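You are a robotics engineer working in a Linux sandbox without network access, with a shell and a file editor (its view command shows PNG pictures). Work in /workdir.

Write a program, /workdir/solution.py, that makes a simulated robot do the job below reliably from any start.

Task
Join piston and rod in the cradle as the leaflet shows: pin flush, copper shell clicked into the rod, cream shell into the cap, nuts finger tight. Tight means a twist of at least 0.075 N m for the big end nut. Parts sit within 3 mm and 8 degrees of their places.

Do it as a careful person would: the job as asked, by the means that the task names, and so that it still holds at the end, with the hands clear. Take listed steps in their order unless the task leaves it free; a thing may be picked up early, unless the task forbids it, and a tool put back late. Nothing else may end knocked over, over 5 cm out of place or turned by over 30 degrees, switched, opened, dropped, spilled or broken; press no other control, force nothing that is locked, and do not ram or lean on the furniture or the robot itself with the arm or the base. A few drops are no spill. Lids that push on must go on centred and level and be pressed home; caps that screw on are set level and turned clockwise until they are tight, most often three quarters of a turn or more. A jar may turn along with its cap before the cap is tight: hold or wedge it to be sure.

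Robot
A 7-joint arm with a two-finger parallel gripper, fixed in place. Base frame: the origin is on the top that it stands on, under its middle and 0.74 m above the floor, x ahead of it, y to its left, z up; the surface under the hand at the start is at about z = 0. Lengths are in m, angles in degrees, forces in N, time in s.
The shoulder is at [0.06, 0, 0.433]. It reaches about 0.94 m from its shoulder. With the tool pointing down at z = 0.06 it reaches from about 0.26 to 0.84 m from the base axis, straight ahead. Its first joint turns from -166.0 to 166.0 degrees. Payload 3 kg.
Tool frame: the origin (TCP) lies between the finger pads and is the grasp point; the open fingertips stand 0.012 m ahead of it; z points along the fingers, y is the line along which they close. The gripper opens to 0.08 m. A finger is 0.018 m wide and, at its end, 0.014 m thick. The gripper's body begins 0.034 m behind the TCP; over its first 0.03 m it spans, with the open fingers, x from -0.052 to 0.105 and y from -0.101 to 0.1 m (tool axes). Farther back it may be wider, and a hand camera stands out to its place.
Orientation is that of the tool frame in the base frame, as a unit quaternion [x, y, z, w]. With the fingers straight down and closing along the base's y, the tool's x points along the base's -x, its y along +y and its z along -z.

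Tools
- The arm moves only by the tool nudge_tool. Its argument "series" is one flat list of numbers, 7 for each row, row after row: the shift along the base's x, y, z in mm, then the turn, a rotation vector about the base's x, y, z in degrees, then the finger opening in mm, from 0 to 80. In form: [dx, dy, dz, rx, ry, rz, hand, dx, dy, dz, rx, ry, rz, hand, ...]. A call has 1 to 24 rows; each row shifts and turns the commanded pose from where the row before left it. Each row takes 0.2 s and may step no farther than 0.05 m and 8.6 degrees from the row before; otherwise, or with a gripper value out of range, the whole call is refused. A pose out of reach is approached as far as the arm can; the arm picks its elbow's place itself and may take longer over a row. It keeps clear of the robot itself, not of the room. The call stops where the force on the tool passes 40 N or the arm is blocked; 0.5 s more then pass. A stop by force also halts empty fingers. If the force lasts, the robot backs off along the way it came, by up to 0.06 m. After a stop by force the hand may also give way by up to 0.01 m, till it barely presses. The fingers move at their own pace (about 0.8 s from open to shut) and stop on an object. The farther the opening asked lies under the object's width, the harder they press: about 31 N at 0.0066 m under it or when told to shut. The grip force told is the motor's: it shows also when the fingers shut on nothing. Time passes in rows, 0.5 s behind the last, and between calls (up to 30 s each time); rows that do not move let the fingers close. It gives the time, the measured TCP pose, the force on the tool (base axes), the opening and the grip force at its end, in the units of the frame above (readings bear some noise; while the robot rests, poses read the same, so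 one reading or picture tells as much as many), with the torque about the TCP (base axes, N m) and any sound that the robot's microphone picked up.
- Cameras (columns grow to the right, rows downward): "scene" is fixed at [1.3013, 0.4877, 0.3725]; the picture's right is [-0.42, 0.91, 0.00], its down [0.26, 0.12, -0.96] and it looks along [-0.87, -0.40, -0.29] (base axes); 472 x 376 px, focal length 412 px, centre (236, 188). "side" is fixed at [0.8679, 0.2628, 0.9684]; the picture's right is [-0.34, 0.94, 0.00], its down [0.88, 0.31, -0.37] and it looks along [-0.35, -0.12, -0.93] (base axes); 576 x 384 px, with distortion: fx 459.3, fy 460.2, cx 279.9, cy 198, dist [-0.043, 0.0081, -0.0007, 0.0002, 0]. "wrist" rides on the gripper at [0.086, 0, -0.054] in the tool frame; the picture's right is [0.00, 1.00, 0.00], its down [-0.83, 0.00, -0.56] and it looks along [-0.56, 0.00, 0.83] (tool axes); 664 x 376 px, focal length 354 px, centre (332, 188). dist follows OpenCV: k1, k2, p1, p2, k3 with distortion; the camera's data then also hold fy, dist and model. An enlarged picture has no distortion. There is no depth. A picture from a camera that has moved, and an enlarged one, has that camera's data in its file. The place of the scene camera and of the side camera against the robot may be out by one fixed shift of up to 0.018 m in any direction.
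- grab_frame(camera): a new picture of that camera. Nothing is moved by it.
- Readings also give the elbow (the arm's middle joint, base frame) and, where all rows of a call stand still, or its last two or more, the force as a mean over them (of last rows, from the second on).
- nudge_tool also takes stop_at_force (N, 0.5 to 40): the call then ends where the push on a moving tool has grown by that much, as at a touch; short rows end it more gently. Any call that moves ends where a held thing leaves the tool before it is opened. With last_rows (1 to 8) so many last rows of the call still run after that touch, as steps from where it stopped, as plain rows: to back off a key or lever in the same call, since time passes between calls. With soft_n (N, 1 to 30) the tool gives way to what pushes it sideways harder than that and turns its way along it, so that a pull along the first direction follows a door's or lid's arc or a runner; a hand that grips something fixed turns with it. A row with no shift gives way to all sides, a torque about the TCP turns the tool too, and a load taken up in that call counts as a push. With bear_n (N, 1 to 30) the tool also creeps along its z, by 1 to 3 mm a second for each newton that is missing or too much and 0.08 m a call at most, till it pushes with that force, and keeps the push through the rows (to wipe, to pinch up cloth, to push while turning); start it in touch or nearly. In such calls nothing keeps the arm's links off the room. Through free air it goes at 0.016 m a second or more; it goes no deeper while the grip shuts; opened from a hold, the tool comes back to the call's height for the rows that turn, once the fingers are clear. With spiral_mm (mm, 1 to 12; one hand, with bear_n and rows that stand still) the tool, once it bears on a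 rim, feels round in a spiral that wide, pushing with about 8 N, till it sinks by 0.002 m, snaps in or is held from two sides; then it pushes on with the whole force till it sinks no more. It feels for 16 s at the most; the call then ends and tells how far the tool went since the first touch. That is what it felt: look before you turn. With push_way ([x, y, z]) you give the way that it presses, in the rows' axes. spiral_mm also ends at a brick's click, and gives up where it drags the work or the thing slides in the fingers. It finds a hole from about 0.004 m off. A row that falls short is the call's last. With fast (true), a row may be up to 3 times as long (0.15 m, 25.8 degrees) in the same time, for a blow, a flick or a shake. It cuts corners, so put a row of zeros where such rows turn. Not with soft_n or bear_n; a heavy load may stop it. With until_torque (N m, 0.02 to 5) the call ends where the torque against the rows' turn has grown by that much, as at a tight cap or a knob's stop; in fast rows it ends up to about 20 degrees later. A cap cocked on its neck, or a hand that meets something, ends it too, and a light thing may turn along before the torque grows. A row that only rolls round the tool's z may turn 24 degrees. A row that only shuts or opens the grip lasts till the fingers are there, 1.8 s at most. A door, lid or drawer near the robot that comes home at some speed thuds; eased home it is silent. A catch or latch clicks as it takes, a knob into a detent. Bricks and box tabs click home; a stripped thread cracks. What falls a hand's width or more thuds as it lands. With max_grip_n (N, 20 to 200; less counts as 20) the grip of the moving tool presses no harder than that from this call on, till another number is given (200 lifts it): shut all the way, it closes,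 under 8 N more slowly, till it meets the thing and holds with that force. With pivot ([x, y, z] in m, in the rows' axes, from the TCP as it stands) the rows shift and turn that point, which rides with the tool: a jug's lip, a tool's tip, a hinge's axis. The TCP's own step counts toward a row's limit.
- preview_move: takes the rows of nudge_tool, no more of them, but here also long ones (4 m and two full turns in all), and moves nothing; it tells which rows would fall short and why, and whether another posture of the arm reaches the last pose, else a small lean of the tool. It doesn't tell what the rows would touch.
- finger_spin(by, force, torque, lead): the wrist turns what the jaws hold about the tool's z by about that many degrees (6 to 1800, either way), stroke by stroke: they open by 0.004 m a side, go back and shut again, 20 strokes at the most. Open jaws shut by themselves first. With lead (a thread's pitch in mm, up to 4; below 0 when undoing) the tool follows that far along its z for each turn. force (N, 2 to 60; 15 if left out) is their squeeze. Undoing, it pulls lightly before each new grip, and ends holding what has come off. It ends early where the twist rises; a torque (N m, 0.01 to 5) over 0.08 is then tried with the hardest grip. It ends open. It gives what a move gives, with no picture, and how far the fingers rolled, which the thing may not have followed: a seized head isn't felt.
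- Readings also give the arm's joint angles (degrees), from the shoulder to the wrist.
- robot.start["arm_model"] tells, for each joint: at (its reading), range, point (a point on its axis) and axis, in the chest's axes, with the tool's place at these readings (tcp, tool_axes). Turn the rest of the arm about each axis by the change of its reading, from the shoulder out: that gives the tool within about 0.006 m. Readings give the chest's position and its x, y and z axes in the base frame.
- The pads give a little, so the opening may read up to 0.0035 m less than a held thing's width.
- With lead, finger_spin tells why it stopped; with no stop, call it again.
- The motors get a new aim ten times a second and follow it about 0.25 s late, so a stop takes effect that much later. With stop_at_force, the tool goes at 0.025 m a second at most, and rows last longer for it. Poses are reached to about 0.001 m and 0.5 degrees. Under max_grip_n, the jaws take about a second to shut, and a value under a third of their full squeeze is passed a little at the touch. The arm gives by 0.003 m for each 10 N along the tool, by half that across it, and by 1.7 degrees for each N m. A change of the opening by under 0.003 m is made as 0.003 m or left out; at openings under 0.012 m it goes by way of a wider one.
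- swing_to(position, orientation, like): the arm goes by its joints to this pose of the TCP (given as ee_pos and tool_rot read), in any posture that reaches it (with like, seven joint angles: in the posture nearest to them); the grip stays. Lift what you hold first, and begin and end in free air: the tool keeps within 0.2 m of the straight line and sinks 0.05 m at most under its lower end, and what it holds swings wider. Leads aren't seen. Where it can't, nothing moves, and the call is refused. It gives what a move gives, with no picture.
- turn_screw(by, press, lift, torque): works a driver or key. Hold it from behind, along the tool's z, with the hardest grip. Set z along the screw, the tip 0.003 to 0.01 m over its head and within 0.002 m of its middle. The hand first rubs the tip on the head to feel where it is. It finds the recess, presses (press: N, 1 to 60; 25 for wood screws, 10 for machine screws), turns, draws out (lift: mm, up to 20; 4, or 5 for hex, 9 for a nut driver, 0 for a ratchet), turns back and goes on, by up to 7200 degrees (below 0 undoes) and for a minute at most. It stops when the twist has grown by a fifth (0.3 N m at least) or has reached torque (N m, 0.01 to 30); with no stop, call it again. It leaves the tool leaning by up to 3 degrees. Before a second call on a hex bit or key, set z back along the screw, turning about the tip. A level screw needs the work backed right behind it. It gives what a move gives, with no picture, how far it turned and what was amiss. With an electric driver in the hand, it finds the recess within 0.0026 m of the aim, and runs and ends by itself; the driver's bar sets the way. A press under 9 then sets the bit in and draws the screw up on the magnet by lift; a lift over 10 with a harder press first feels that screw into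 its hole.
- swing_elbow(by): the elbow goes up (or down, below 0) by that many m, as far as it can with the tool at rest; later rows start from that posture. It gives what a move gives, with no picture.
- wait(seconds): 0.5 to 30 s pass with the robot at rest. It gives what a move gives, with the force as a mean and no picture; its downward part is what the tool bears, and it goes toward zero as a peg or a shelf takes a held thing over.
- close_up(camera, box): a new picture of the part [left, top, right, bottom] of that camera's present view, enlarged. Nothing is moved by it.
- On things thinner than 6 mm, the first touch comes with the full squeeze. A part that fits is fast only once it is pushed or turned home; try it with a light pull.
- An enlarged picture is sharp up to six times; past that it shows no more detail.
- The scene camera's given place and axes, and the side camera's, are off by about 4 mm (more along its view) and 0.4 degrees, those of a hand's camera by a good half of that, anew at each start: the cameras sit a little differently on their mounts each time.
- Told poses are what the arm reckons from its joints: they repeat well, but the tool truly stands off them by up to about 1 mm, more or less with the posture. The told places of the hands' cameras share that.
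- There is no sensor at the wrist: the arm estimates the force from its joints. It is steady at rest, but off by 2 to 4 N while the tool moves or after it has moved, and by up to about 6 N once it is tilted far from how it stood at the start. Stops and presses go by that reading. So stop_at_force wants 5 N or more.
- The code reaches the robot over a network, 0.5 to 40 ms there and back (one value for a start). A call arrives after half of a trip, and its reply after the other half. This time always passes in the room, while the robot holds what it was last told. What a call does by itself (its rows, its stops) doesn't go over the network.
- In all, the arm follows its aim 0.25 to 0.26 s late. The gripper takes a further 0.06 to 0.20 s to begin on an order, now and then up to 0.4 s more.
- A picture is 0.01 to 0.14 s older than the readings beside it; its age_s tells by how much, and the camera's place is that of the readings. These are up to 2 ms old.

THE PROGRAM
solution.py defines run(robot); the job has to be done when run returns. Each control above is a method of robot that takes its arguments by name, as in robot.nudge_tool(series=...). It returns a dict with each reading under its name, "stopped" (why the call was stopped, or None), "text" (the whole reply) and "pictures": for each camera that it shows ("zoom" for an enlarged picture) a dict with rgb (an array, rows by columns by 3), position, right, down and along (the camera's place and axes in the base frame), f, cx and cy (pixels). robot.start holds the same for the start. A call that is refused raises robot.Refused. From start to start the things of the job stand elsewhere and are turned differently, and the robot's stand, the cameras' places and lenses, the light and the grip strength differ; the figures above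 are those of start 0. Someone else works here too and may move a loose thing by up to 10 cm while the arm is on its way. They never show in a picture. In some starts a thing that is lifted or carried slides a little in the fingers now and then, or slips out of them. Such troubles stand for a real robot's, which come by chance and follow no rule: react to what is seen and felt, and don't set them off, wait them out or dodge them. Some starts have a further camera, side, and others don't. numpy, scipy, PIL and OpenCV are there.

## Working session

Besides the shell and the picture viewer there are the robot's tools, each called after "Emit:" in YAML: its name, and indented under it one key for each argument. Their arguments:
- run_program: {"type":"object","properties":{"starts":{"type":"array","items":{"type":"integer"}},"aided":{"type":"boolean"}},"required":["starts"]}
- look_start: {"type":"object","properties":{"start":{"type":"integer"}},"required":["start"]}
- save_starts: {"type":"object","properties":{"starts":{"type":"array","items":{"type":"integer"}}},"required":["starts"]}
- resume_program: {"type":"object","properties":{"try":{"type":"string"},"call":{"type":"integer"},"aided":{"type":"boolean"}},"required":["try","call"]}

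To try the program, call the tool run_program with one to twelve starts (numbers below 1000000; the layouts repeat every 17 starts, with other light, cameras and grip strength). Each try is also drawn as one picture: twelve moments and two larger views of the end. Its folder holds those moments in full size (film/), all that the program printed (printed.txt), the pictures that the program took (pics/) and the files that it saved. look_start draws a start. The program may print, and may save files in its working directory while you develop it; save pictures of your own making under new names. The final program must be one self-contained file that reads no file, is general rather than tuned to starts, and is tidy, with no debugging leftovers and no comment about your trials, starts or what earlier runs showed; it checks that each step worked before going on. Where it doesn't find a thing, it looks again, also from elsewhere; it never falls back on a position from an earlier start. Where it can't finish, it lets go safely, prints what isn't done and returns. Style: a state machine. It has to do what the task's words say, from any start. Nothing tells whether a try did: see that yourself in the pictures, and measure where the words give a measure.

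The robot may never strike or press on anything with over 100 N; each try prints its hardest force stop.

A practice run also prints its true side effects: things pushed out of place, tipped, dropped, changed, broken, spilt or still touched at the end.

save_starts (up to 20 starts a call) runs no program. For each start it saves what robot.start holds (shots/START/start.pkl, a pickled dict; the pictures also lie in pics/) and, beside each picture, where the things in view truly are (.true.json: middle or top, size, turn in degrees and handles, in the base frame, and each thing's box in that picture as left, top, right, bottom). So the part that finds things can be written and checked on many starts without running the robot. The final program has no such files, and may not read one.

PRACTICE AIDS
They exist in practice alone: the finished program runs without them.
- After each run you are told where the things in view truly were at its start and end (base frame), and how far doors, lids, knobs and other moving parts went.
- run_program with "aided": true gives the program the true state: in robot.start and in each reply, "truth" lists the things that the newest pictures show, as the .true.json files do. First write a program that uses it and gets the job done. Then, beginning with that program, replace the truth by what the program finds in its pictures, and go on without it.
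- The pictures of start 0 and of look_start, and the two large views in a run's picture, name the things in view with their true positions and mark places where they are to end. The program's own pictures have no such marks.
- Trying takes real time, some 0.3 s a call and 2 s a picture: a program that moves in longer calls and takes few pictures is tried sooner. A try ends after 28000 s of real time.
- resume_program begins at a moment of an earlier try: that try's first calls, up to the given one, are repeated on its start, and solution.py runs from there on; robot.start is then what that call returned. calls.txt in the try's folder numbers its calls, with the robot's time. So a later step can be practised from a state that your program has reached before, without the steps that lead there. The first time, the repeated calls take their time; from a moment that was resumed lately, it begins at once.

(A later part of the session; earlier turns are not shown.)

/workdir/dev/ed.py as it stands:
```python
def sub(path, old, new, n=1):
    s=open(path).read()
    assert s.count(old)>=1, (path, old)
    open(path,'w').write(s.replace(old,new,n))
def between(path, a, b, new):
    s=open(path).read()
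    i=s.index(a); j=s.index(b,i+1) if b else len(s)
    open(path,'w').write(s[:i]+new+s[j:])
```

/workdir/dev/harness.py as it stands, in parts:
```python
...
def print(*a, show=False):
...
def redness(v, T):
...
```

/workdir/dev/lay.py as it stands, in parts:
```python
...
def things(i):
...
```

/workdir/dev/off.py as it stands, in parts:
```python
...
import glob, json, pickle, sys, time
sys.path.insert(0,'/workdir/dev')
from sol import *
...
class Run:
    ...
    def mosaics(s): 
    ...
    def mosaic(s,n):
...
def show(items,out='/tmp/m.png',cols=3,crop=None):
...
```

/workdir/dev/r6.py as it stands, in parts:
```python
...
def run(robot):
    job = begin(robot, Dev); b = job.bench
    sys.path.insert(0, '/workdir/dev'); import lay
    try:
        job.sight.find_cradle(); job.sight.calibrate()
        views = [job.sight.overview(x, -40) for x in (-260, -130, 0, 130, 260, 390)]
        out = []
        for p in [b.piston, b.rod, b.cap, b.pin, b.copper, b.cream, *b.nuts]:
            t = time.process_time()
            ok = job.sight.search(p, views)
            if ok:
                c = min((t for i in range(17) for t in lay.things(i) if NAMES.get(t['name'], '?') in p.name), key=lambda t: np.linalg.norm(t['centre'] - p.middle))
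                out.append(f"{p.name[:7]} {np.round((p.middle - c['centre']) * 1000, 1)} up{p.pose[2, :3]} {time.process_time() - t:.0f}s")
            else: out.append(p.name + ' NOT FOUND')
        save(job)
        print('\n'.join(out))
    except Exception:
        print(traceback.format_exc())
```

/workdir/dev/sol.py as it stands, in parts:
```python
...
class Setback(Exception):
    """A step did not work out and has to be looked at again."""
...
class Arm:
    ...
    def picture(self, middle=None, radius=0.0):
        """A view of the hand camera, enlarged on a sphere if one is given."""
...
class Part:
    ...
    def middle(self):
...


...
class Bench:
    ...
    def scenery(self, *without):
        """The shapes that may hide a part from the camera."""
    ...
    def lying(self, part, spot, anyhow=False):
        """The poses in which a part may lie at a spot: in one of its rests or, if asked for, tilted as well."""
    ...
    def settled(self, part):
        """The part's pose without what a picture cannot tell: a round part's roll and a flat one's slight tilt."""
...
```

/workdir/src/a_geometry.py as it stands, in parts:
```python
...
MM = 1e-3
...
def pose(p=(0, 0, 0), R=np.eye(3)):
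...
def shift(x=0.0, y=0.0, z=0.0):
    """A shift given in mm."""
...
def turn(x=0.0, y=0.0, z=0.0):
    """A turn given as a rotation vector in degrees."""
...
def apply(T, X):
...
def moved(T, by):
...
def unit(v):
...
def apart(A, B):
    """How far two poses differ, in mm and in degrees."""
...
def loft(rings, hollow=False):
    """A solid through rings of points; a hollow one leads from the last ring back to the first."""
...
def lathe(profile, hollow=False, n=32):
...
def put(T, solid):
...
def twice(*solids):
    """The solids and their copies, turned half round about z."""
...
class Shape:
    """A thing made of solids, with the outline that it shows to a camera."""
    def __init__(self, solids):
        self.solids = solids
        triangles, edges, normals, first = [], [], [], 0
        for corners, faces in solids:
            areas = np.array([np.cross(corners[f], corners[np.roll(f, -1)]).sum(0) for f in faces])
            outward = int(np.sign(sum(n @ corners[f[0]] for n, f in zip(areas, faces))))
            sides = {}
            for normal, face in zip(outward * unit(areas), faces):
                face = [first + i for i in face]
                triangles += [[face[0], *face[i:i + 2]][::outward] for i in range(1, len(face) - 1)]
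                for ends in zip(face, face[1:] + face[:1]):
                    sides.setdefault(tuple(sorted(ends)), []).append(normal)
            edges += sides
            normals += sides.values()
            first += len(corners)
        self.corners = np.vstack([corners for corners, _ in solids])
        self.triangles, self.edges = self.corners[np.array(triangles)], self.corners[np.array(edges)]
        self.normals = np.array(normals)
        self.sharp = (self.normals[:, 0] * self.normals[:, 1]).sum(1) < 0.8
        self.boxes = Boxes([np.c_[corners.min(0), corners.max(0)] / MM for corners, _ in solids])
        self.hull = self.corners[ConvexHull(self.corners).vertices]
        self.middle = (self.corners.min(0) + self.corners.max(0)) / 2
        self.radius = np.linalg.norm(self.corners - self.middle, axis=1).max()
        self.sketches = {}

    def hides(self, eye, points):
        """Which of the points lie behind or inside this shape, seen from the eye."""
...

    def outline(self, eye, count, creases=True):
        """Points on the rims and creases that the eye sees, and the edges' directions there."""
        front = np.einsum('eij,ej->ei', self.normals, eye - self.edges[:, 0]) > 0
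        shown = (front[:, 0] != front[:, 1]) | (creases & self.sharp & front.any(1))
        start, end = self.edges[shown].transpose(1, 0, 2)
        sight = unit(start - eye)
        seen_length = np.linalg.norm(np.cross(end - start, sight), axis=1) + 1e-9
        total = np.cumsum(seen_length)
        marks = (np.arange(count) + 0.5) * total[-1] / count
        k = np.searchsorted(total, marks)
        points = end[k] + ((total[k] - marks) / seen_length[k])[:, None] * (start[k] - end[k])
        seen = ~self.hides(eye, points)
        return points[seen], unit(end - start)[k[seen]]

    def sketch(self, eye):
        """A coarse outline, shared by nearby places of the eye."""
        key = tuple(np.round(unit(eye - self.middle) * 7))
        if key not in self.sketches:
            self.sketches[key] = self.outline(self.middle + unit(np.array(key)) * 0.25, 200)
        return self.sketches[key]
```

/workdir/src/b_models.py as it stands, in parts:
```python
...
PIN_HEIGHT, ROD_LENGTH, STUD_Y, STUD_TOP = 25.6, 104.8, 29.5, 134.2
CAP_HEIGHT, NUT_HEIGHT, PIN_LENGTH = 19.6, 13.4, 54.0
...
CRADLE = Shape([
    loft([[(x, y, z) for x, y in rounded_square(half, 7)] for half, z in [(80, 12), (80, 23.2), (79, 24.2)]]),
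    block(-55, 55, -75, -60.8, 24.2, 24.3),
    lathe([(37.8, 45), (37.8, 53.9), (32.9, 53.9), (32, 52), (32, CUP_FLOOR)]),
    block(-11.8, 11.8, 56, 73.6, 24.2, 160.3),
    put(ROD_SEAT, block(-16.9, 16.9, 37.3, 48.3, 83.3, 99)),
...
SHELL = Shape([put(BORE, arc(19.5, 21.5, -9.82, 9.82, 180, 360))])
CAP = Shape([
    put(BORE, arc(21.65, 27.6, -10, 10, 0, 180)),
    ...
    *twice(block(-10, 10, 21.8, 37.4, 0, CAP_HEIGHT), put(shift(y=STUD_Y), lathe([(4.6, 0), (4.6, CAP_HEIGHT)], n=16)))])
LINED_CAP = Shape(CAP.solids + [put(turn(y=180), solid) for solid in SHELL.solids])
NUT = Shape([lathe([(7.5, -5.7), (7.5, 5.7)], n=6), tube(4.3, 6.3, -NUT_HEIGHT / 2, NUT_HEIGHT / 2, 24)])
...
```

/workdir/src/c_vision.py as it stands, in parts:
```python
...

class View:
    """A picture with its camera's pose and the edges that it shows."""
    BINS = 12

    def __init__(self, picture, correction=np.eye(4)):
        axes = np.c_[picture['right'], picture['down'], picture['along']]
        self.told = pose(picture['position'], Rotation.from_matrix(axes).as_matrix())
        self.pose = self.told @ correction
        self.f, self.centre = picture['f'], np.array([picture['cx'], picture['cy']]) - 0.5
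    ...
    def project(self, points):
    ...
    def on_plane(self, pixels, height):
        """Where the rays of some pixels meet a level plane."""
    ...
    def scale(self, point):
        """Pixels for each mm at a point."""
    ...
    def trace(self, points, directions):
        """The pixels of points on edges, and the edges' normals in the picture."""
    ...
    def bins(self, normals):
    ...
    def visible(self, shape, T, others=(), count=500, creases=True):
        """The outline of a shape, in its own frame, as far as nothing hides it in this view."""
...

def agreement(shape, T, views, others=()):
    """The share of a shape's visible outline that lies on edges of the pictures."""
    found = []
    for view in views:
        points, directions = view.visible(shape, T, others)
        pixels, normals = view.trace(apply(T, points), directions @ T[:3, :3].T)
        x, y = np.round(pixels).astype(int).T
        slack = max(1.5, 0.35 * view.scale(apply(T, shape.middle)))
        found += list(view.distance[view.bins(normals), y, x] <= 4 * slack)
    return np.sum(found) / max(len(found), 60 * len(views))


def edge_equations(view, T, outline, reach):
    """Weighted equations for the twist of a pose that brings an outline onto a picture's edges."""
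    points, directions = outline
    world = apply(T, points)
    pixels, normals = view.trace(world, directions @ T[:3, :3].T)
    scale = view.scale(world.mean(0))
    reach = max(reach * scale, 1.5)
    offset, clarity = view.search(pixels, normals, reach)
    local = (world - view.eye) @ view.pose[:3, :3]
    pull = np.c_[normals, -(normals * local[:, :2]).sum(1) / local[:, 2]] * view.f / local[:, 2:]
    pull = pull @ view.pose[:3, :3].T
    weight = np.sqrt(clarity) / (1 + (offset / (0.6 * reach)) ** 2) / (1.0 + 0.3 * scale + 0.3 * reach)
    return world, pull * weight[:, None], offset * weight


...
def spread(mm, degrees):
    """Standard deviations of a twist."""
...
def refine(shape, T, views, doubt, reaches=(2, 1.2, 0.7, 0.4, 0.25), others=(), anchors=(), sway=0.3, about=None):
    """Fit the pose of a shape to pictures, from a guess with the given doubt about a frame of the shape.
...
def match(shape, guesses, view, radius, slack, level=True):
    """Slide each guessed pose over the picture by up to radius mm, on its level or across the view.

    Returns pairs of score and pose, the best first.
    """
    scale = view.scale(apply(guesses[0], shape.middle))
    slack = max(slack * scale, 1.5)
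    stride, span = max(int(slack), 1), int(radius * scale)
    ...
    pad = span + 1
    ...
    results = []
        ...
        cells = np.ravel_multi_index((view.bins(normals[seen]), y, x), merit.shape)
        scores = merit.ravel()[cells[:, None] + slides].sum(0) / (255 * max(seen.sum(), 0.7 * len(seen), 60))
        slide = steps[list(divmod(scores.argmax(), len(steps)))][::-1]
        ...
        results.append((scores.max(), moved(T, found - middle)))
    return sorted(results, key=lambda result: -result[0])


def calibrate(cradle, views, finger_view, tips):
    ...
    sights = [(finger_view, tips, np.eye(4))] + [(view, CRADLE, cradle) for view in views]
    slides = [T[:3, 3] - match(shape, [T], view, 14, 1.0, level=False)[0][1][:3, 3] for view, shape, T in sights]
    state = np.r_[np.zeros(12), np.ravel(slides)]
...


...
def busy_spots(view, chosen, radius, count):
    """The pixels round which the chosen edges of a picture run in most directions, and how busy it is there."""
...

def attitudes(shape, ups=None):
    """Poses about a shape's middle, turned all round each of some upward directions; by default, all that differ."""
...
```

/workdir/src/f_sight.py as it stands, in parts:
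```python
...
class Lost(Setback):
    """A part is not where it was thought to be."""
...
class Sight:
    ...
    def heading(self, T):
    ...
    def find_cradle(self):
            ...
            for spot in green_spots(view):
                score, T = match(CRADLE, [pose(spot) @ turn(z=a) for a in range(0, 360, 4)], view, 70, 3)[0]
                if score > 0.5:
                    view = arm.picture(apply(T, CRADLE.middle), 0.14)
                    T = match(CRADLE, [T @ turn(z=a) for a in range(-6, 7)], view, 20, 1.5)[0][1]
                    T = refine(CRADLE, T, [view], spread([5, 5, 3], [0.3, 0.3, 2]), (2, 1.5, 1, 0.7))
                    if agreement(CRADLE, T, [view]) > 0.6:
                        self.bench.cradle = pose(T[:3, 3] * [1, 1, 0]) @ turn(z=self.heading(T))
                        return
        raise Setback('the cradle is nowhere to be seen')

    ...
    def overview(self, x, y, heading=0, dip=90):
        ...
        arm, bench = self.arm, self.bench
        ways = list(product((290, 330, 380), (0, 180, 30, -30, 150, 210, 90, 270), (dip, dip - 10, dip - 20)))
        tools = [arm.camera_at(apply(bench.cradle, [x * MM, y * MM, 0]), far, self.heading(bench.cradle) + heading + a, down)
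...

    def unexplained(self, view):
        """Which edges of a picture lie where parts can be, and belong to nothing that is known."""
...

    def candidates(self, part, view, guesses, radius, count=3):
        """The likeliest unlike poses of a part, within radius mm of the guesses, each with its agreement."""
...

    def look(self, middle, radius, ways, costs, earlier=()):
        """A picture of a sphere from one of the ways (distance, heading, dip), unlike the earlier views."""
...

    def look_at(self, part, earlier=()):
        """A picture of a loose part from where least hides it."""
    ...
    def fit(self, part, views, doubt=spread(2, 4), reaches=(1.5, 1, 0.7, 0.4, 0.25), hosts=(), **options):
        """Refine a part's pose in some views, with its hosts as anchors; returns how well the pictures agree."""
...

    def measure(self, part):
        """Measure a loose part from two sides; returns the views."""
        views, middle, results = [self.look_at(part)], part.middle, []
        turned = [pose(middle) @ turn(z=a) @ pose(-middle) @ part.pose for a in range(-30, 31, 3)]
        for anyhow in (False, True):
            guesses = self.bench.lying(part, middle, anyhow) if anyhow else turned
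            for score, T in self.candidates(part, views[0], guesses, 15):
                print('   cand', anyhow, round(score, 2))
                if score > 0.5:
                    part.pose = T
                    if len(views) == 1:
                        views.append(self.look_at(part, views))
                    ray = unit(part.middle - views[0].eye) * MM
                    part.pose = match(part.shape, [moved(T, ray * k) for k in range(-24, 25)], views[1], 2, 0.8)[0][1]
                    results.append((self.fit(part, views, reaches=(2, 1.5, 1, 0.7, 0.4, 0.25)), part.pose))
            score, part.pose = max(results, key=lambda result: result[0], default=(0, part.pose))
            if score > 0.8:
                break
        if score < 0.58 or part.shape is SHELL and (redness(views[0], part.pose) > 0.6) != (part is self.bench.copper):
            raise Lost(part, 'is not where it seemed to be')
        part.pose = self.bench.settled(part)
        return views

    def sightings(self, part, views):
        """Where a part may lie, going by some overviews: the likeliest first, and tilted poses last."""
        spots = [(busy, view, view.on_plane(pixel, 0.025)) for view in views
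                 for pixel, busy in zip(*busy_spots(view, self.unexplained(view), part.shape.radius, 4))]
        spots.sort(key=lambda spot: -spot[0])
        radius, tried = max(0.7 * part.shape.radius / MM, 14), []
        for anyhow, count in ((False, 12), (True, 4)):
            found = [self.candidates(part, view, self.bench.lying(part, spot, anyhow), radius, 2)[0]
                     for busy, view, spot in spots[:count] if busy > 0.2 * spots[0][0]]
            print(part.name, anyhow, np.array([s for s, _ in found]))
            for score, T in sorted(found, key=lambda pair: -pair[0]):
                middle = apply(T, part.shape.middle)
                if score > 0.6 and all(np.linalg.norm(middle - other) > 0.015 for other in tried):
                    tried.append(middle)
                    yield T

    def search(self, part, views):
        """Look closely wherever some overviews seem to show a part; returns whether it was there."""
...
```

View /tmp/m.png

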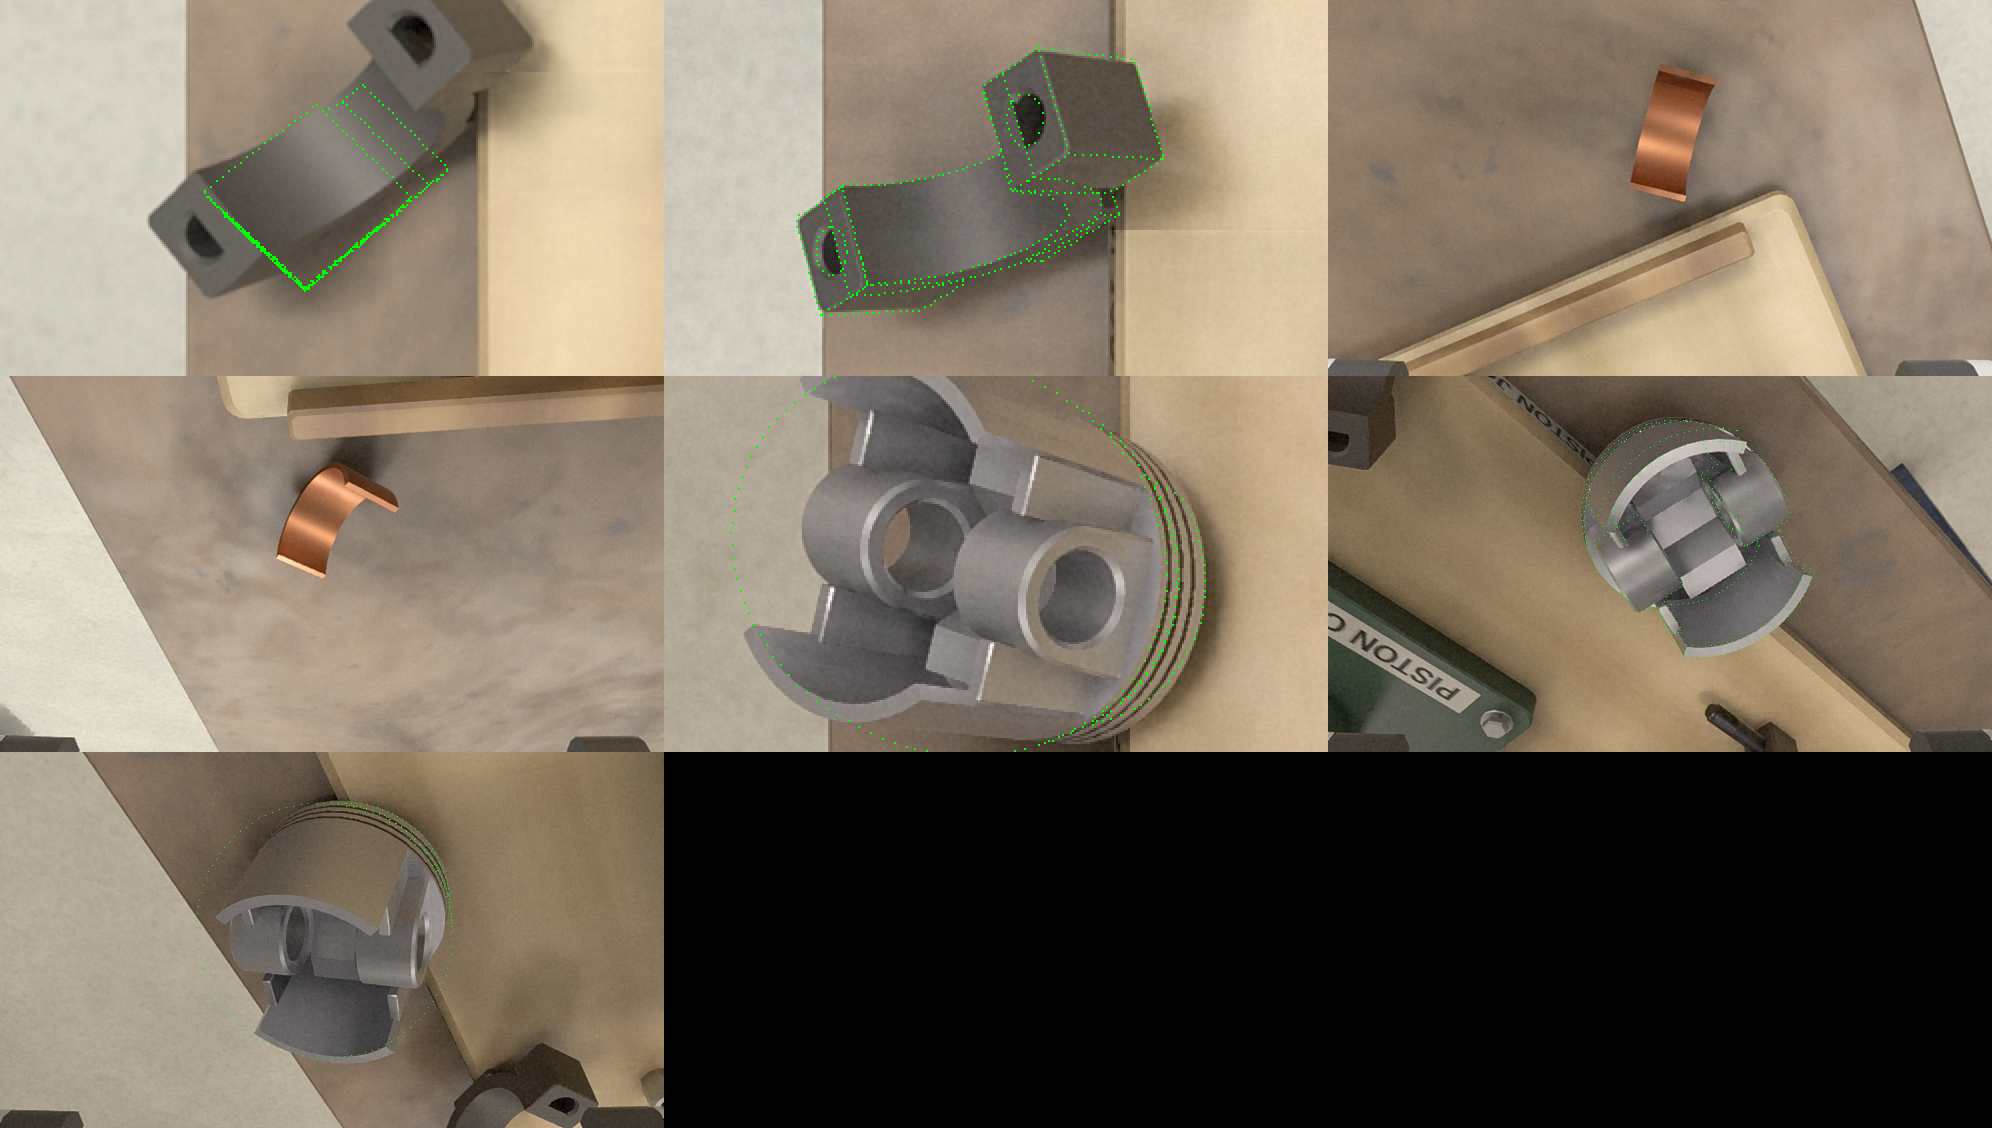

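```bash
cd /workdir; cat > /tmp/e.py <<'E'
import sys; sys.path.insert(0,'/workdir/dev')
from ed import *
G='/workdir/src/a_geometry.py'
between(G,'    def outline(self, eye','    def sketch(','''    def lines(self, eye, creases=True):
        """The ends of the rims and creases that face the eye, and their lengths as it sees them."""
        front = np.einsum('eij,ej->ei', self.normals, eye - self.edges[:, 0]) > 0
        shown = (front[:, 0] != front[:, 1]) | (creases & self.sharp & front.any(1))
        start, end = self.edges[shown].transpose(1, 0, 2)
        return start, end, np.linalg.norm(np.cross(end - start, unit(start - eye)), axis=1) + 1e-9

    def outline(self, eye, count, creases=True):
        """Evenly spaced points, about count in all, on the lines that the eye sees, and the lines' directions there."""
        start, end, lengths = self.lines(eye, creases)
        total = np.cumsum(lengths)
        marks = np.arange(0, total[-1], (self.girth if creases else total[-1]) / count)
        k = np.searchsorted(total, marks).clip(0, len(total) - 1)
        points = end[k] + ((total[k] - marks) / lengths[k])[:, None] * (start[k] - end[k])
        seen = ~self.hides(eye, points)
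        return points[seen], unit(end - start)[k[seen]]

''')
sub(G,"        self.sketches = {}\n","        self.girth = self.lines(self.middle + 0.2)[2].sum()\n        self.sketches = {}\n")
M='/workdir/src/b_models.py'
between(M,'CAP = Shape([','LINED_CAP','''CAP_SECTIONS = [(37.4, 0, CAP_HEIGHT), (21.65, 0, CAP_HEIGHT), (21.2, 4.4, CAP_HEIGHT), (19.4, 9.6, CAP_HEIGHT),
                (17.2, 13.1, 21.6), (14.7, 15.9, 23.4), (11.95, 18.05, 24.9), (11.9, 18.1, 29.3), (8.1, 20.1, 29.3),
                (4.1, 21.3, 29.3)]              # y, and the lowest and highest z there
CAP = Shape([
    loft([[(-10, y, low), (10, y, low), (10, y, high), (-10, y, high)]
          for y, low, high in [*CAP_SECTIONS, (0, 21.65, 29.3), *np.array(CAP_SECTIONS[::-1]) * [-1, 1, 1]]]),
    *twice(put(shift(y=STUD_Y), lathe([(4.6, 0), (4.6, CAP_HEIGHT)], n=16)))])
''')
V='/workdir/src/c_vision.py'
between(V,'def agreement(','def edge_equations','''def hits(shape, T, views, others=()):
    """For each visible point of a shape's outline, whether it lies on an edge of the pictures."""
    found = []
    for view in views:
        points, directions = view.visible(shape, T, others)
        pixels, normals = view.trace(apply(T, points), directions @ T[:3, :3].T)
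        x, y = np.round(pixels).astype(int).T
        slack = max(1.5, 0.35 * view.scale(apply(T, shape.middle)))
        found += list(view.distance[view.bins(normals), y, x] <= 4 * slack)
    return np.array(found)


def agreement(shape, T, views, others=()):
    """The share of a shape's visible outline that the pictures bear out."""
    found = hits(shape, T, views, others)
    return found.sum() / max(len(found), 60 * len(views))


def evidence(shape, T, views, others=()):
    """How much more of a shape's outline the pictures bear out than chance would."""
    return (hits(shape, T, views, others) - CHANCE).sum()


''')
sub(V,'class View:','CHANCE = 0.35       # the share of any outline that falls on edges in a busy picture\n\n\nclass View:')
sub(V,"    Returns pairs of score and pose, the best first.","    Returns the poses, the best first.")
sub(V,"scores = merit.ravel()[cells[:, None] + slides].sum(0) / (255 * max(seen.sum(), 0.7 * len(seen), 60))","scores = merit.ravel()[cells[:, None] + slides].sum(0) / 255 - CHANCE * seen.sum()")
sub(V,"    return sorted(results, key=lambda result: -result[0])","    return [T for _, T in sorted(results, key=lambda result: -result[0])]")
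sub(V,"level=False)[0][1][:3, 3]","level=False)[0][:3, 3]")
S='/workdir/src/f_sight.py'
between(S,"                score, T = match(CRADLE","        raise Setback('the cradle is nowhere",'''                T = match(CRADLE, [pose(spot) @ turn(z=a) for a in range(0, 360, 4)], view, 70, 3)[0]
                close = arm.picture(apply(T, CRADLE.middle), 0.14)
                T = match(CRADLE, [T @ turn(z=a) for a in range(-6, 7)], close, 20, 1.5)[0]
                T = refine(CRADLE, T, [close], spread([5, 5, 3], [0.3, 0.3, 2]), (2, 1.5, 1, 0.7))
                if agreement(CRADLE, T, [close]) > 0.6:
                    self.bench.cradle = pose(T[:3, 3] * [1, 1, 0]) @ turn(z=self.heading(T))
                    return
''')
between(S,"    def candidates(","    def look(self",'''    def candidates(self, part, view, guesses, radius, count):
        """The likeliest unlike poses of a part, within radius mm of the guesses."""
        shape, others, unlike = part.shape, self.bench.scenery(part), []
        for T in match(shape, guesses, view, radius, max(1, shape.radius / MM / 20))[:200]:
            if len(unlike) < count and all(apart(T @ twin, other)[1] > 20 for other in unlike for twin in part.twins):
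                unlike.append(T)
        poses = [match(shape, T @ wobbles(shape), view, 4, 0.8)[0] for T in unlike]
        poses = [refine(shape, T, [view], spread(4, 6), (1.5, 1, 0.7, 0.4), others, sway=0) for T in poses]
        return sorted(poses, key=lambda T: -evidence(shape, T, [view], others))

''')
sub(V,'def attitudes(','''def wobbles(shape):
    """Small turns about a shape's middle."""
    return np.array([pose(shape.middle) @ turn(*a) @ pose(-shape.middle) for a in product((-7, -3.5, 0, 3.5, 7), repeat=3)])


def attitudes(''')
E
python3 /tmp/e.py; ./build.sh; cd dev; cat > t19.py <<'E'
from off import *
import lay
items=[]
for i,name,tn,ns in [(3,'cap','big end cap',[]),(8,'cap','big end cap',[]),(9,'piston','slipper piston',[55,57]),(9,'cap','big end cap',[70,74])]:
    R=Run(f'023_start{i}'); p=getattr(R.bench,name); c=np.array([t for t in lay.things(i) if t['name']==tn][0]['centre'])
    vs=[R.mosaic(n) for n in R.mosaics()]; vs=sorted(vs,key=lambda v:abs(v.project(c)[1]-300))[:2]+[R.view(n) for n in ns]
    for v in vs:
        t=time.time(); res=R.sight.candidates(p,v,R.bench.lying(p,c,True),15,4)
        print(i,round(time.time()-t,1),*[f'{agreement(p.shape,T,[v]):.2f} {evidence(p.shape,T,[v]):.0f} {T[2,:3]} {np.linalg.norm(apply(T,p.shape.middle)-c)/MM:.0f} |' for T in res])
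        items.append((v,[(p.shape,res[0])]))
show(items)
E
python3 t19.py
```

```text
3 1.0 0.71 112 [ 0.01  0.21 -0.98] 1 | 0.40 15 [-0.98  0.19 -0.02] 5 | 0.36 3 [-0.17  0.11 -0.98] 2 | 0.33 -6 [-0.21  0.23  0.95] 9 |
3 0.8 0.00 0 [ 0.52  0.85 -0.03] 24 | 0.00 0 [-0.8   0.49  0.36] 21 | 0.00 0 [-0.08  0.8   0.59] 27 | 0.00 -3 [-0.87  0.45 -0.2 ] 17 |
8 0.9 0.69 101 [-0.16  0.4  -0.9 ] 2 | 0.65 89 [-0.13  0.4  -0.91] 2 | 0.33 -5 [-0.07  0.22 -0.97] 9 | 0.27 -25 [0.01 0.22 0.98] 5 |
8 0.8 0.79 84 [-0.17  0.4  -0.9 ] 1 | 0.55 38 [-0.17  0.5  -0.85] 3 | 0.42 14 [-0.06  0.16 -0.99] 5 | 0.26 -25 [-0.93  0.04 -0.37] 12 |
9 1.2 0.73 116 [-0.31 -0.09  0.95] 1 | 0.73 115 [0.31 0.1  0.95] 1 | 0.36 4 [ 0.02 -0.02  1.  ] 9 | 0.36 4 [-0.03  0.1   0.99] 4 |
9 0.9 0.84 70 [0.31 0.09 0.95] 1 | 0.58 33 [-0.3  -0.04  0.95] 3 | 0.34 -1 [0.03 0.09 1.  ] 14 | 0.34 -1 [0.37 0.16 0.91] 21 |
9 0.9 0.80 113 [0.31 0.1  0.95] 1 | 0.55 51 [-0.3  -0.03  0.95] 4 | 0.36 3 [0.23 0.36 0.9 ] 12 | 0.29 -13 [0.29 0.52 0.8 ] 12 |
9 0.9 0.83 125 [0.3  0.09 0.95] 1 | 0.81 120 [-0.3  -0.09  0.95] 1 | 0.30 -12 [-0.16  0.37  0.92] 13 | 0.30 -13 [-0.04  0.35  0.94] 16 |
9 0.9 0.79 147 [ 0.  0. -1.] 1 | 0.80 147 [-0.  0. -1.] 1 | 0.37 8 [ 0.06  0.29 -0.95] 6 | 0.37 6 [0.83 0.17 0.54] 5 |
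9 1.0 0.87 134 [ 0.01  0.01 -1.  ] 1 | 0.47 32 [-0.06  0.22  0.97] 4 | 0.40 13 [-0.13  0.43  0.89] 17 | 0.37 7 [0.23 0.39 0.89] 18 |
9 0.9 0.75 125 [ 0.01 -0.   -1.  ] 0 | 0.72 116 [-0.01  0.01 -1.  ] 0 | 0.46 35 [ 0.11  0.3  -0.95] 3 | 0.31 -13 [-0.18 -0.03  0.98] 13 |
9 0.9 0.80 146 [-0.01  0.   -1.  ] 2 | 0.78 141 [ 0.01 -0.   -1.  ] 1 | 0.34 -4 [ 0.34  0.02 -0.94] 1 | 0.27 -29 [-0.99  0.11  0.06] 4 |
```

View /tmp/m.png

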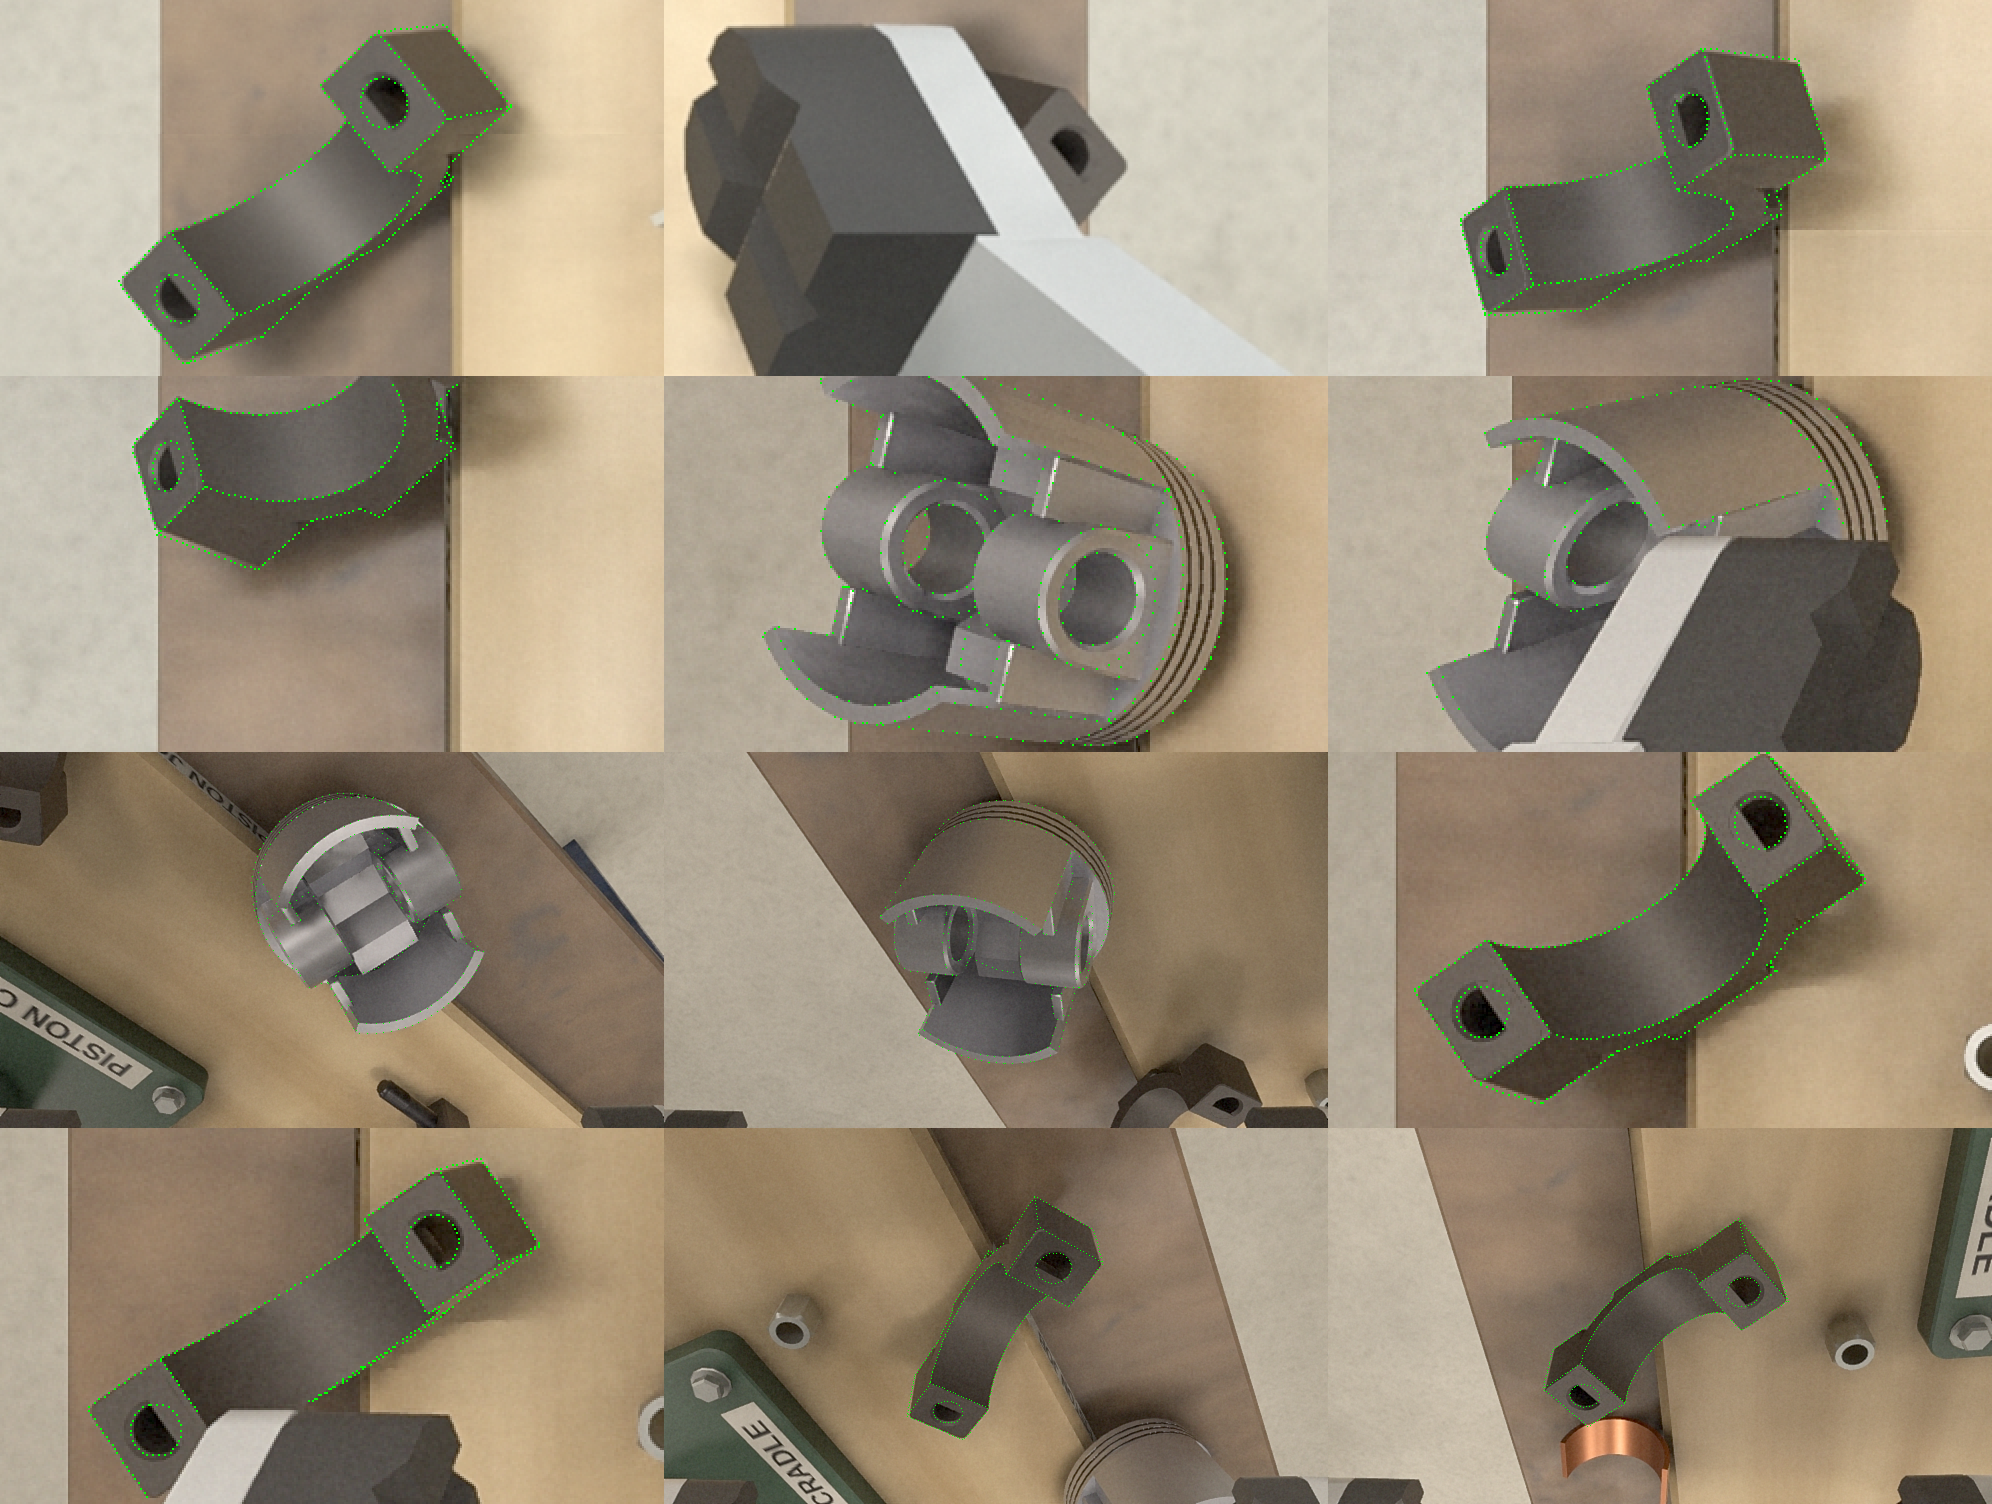

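```bash
cd /workdir; cat > /tmp/e.py <<'E'
import sys; sys.path.insert(0,'/workdir/dev')
from ed import *
M='/workdir/src/b_models.py'
sub(M,"*twice(put(shift(y=STUD_Y), lathe([(4.6, 0), (4.6, CAP_HEIGHT)], n=16)))])","""*twice(loft([[(4.6 * np.cos(a), max(STUD_Y + 4.6 * np.sin(a), inner), z) for a in np.arange(16) * np.pi / 8]
                 for inner, z in [(27.6, 0), (0, CAP_HEIGHT)]]))])""")
S='/workdir/src/f_sight.py'
between(S,'    def measure(self, part):',None,'''    def measure(self, part):
        """Measure a loose part from two sides; returns the views."""
        shape, others, results = part.shape, self.bench.scenery(part), []
        views = [self.look_at(part)]
        guesses = np.concatenate([part.pose @ wobbles(shape), self.bench.lying(part, part.middle, anyhow=True)])
        for T in self.candidates(part, views[0], guesses, 15, 4):
            print('   cand', round(agreement(shape, T, views[:1], others), 2), round(evidence(shape, T, views[:1], others)))
            if agreement(shape, T, views[:1], others) > 0.5:
                part.pose = T
                if len(views) == 1:
                    views.append(self.look_at(part, views))
                ray = unit(part.middle - views[0].eye) * MM
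                part.pose = match(shape, [moved(T, ray * k) for k in range(-24, 25)], views[1], 2, 0.8)[0]
                if self.fit(part, views, reaches=(2, 1.5, 1, 0.7, 0.4, 0.25)) > 0.58:
                    results.append(part.pose)
        if not results:
            raise Lost(part, 'is not where it seemed to be')
        part.pose = max(results, key=lambda T: evidence(shape, T, views, others))
        if shape is SHELL and (redness(views[0], part.pose) > 0.55) != (part is self.bench.copper):
            raise Lost(part, 'was taken for the other shell')
        part.pose = self.bench.settled(part)
        return views

    def sightings(self, part, views):
        """Where a part may lie, going by some overviews: the likeliest places first, and tilted poses last."""
        shape, tried = part.shape, []
        spots = [(busy, view, view.on_plane(pixel, 0.025)) for view in views
                 for pixel, busy in zip(*busy_spots(view, self.unexplained(view), shape.radius, 4))]
        spots.sort(key=lambda spot: -spot[0])
        for anyhow, count in ((False, 12), (True, 6)):
            found = [(self.candidates(part, view, self.bench.lying(part, spot, anyhow),
                                      max(0.7 * shape.radius / MM, 14), 1 + 2 * anyhow)[0], [view])
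                     for busy, view, spot in spots[:count] if busy > 0.2 * spots[0][0]]
            print(part.name, anyhow, *[f'{agreement(shape, *f):.2f}/{evidence(shape, *f):.0f}' for f in found])
            for T, where in sorted(found, key=lambda pair: -evidence(shape, *pair)):
                middle = apply(T, shape.middle)
                if agreement(shape, T, where) > 0.58 and all(np.linalg.norm(middle - p) > 0.015 for p in tried):
                    tried.append(middle)
                    yield T

    def search(self, part, views):
        """Look closely wherever some overviews seem to show a part; returns whether it was there."""
        for part.pose in self.sightings(part, views):
            try:
                self.measure(part)
                return True
            except Setback:
                part.pose = None
        return False
''')
sub(S,"ways = list(product((290, 330, 380), (0, 180, 30, -30, 150, 210, 90, 270), (dip, dip - 10, dip - 20)))","ways = list(product((290, 330, 380), (0, 180, 30, -30, 150, 210, 90, 270), range(dip, dip - 31, -10)))")
E
python3 /tmp/e.py; sed -i 's/(-260, -130, 0, 130, 260, 390)/(-260, -135, -10, 115, 240, 360)/' dev/r6.py; ./build.sh dev/harness.py dev/r6.py; sed -n 1,60p dev/t16.py
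```

```text
import sys; sys.path.insert(0,'/workdir')
from solution import *
import lay
def steps(job):
    b=job.bench
    return [SeatPiston(job,b.piston),StandRod(job,b.rod,[b.piston]),InsertPin(job, b.pin, [b.piston, b.rod]),ClickShell(job, b.copper, b.rod, shift(z=ROD_LENGTH)),ClickShell(job, b.cream, b.cap, turn(y=180)),FitCap(job,b.cap,[b.rod]),RunNut(job,b.nuts[0],1),RunNut(job,b.nuts[1],-1)]
def d(job,part,plan):
    return plan and f"c{plan.cost:.1f} tilt {tilt_of(part.pose @ plan.grasp.tool):.0f}>{tilt_of(plan.path[-1] @ plan.grasp.tool):.0f} w{plan.grasp.width}"
for i in map(int,sys.argv[1:]):
    class R: start=pickle.load(open(f'/workdir/shots/{i}/start.pkl','rb')); Refused=Exception
    job=Dev(R); b=job.bench; x,y,a=lay.CR[i]; b.cradle=pose([x,y,0])@turn(z=a); from_truth(job,lay.things(i))
    for step in steps(job):
        for k in range(4):
            t=time.time(); plan=step.plan()
            if plan: break
            part=step.part
            if part is b.cream and (not step.seats() or job.hand.picks(part,part.grasps)): part=b.cap
            lp=LayDown(job,part,step).plan()
            print(i,'  lay',part.name,round(time.time()-t,1),d(job,part,lp), lp and (apply(inverse(b.cradle)@lp.outcome,part.shape.middle)/MM).round(), lp and round(apart(lp.outcome,lp.path[-1])[1]), lp and lp.outcome[2,:3].round(1))
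            if not lp: break
            part.pose=lp.outcome
        print(i,step.part.name,round(time.time()-t,1),d(job,step.part,plan),flush=True)
        step.part.pose=step.seats()[0]; step.part.fitted=True
        if step.part is b.cream: b.cream.pose=None; b.cap.shape=LINED_CAP
```

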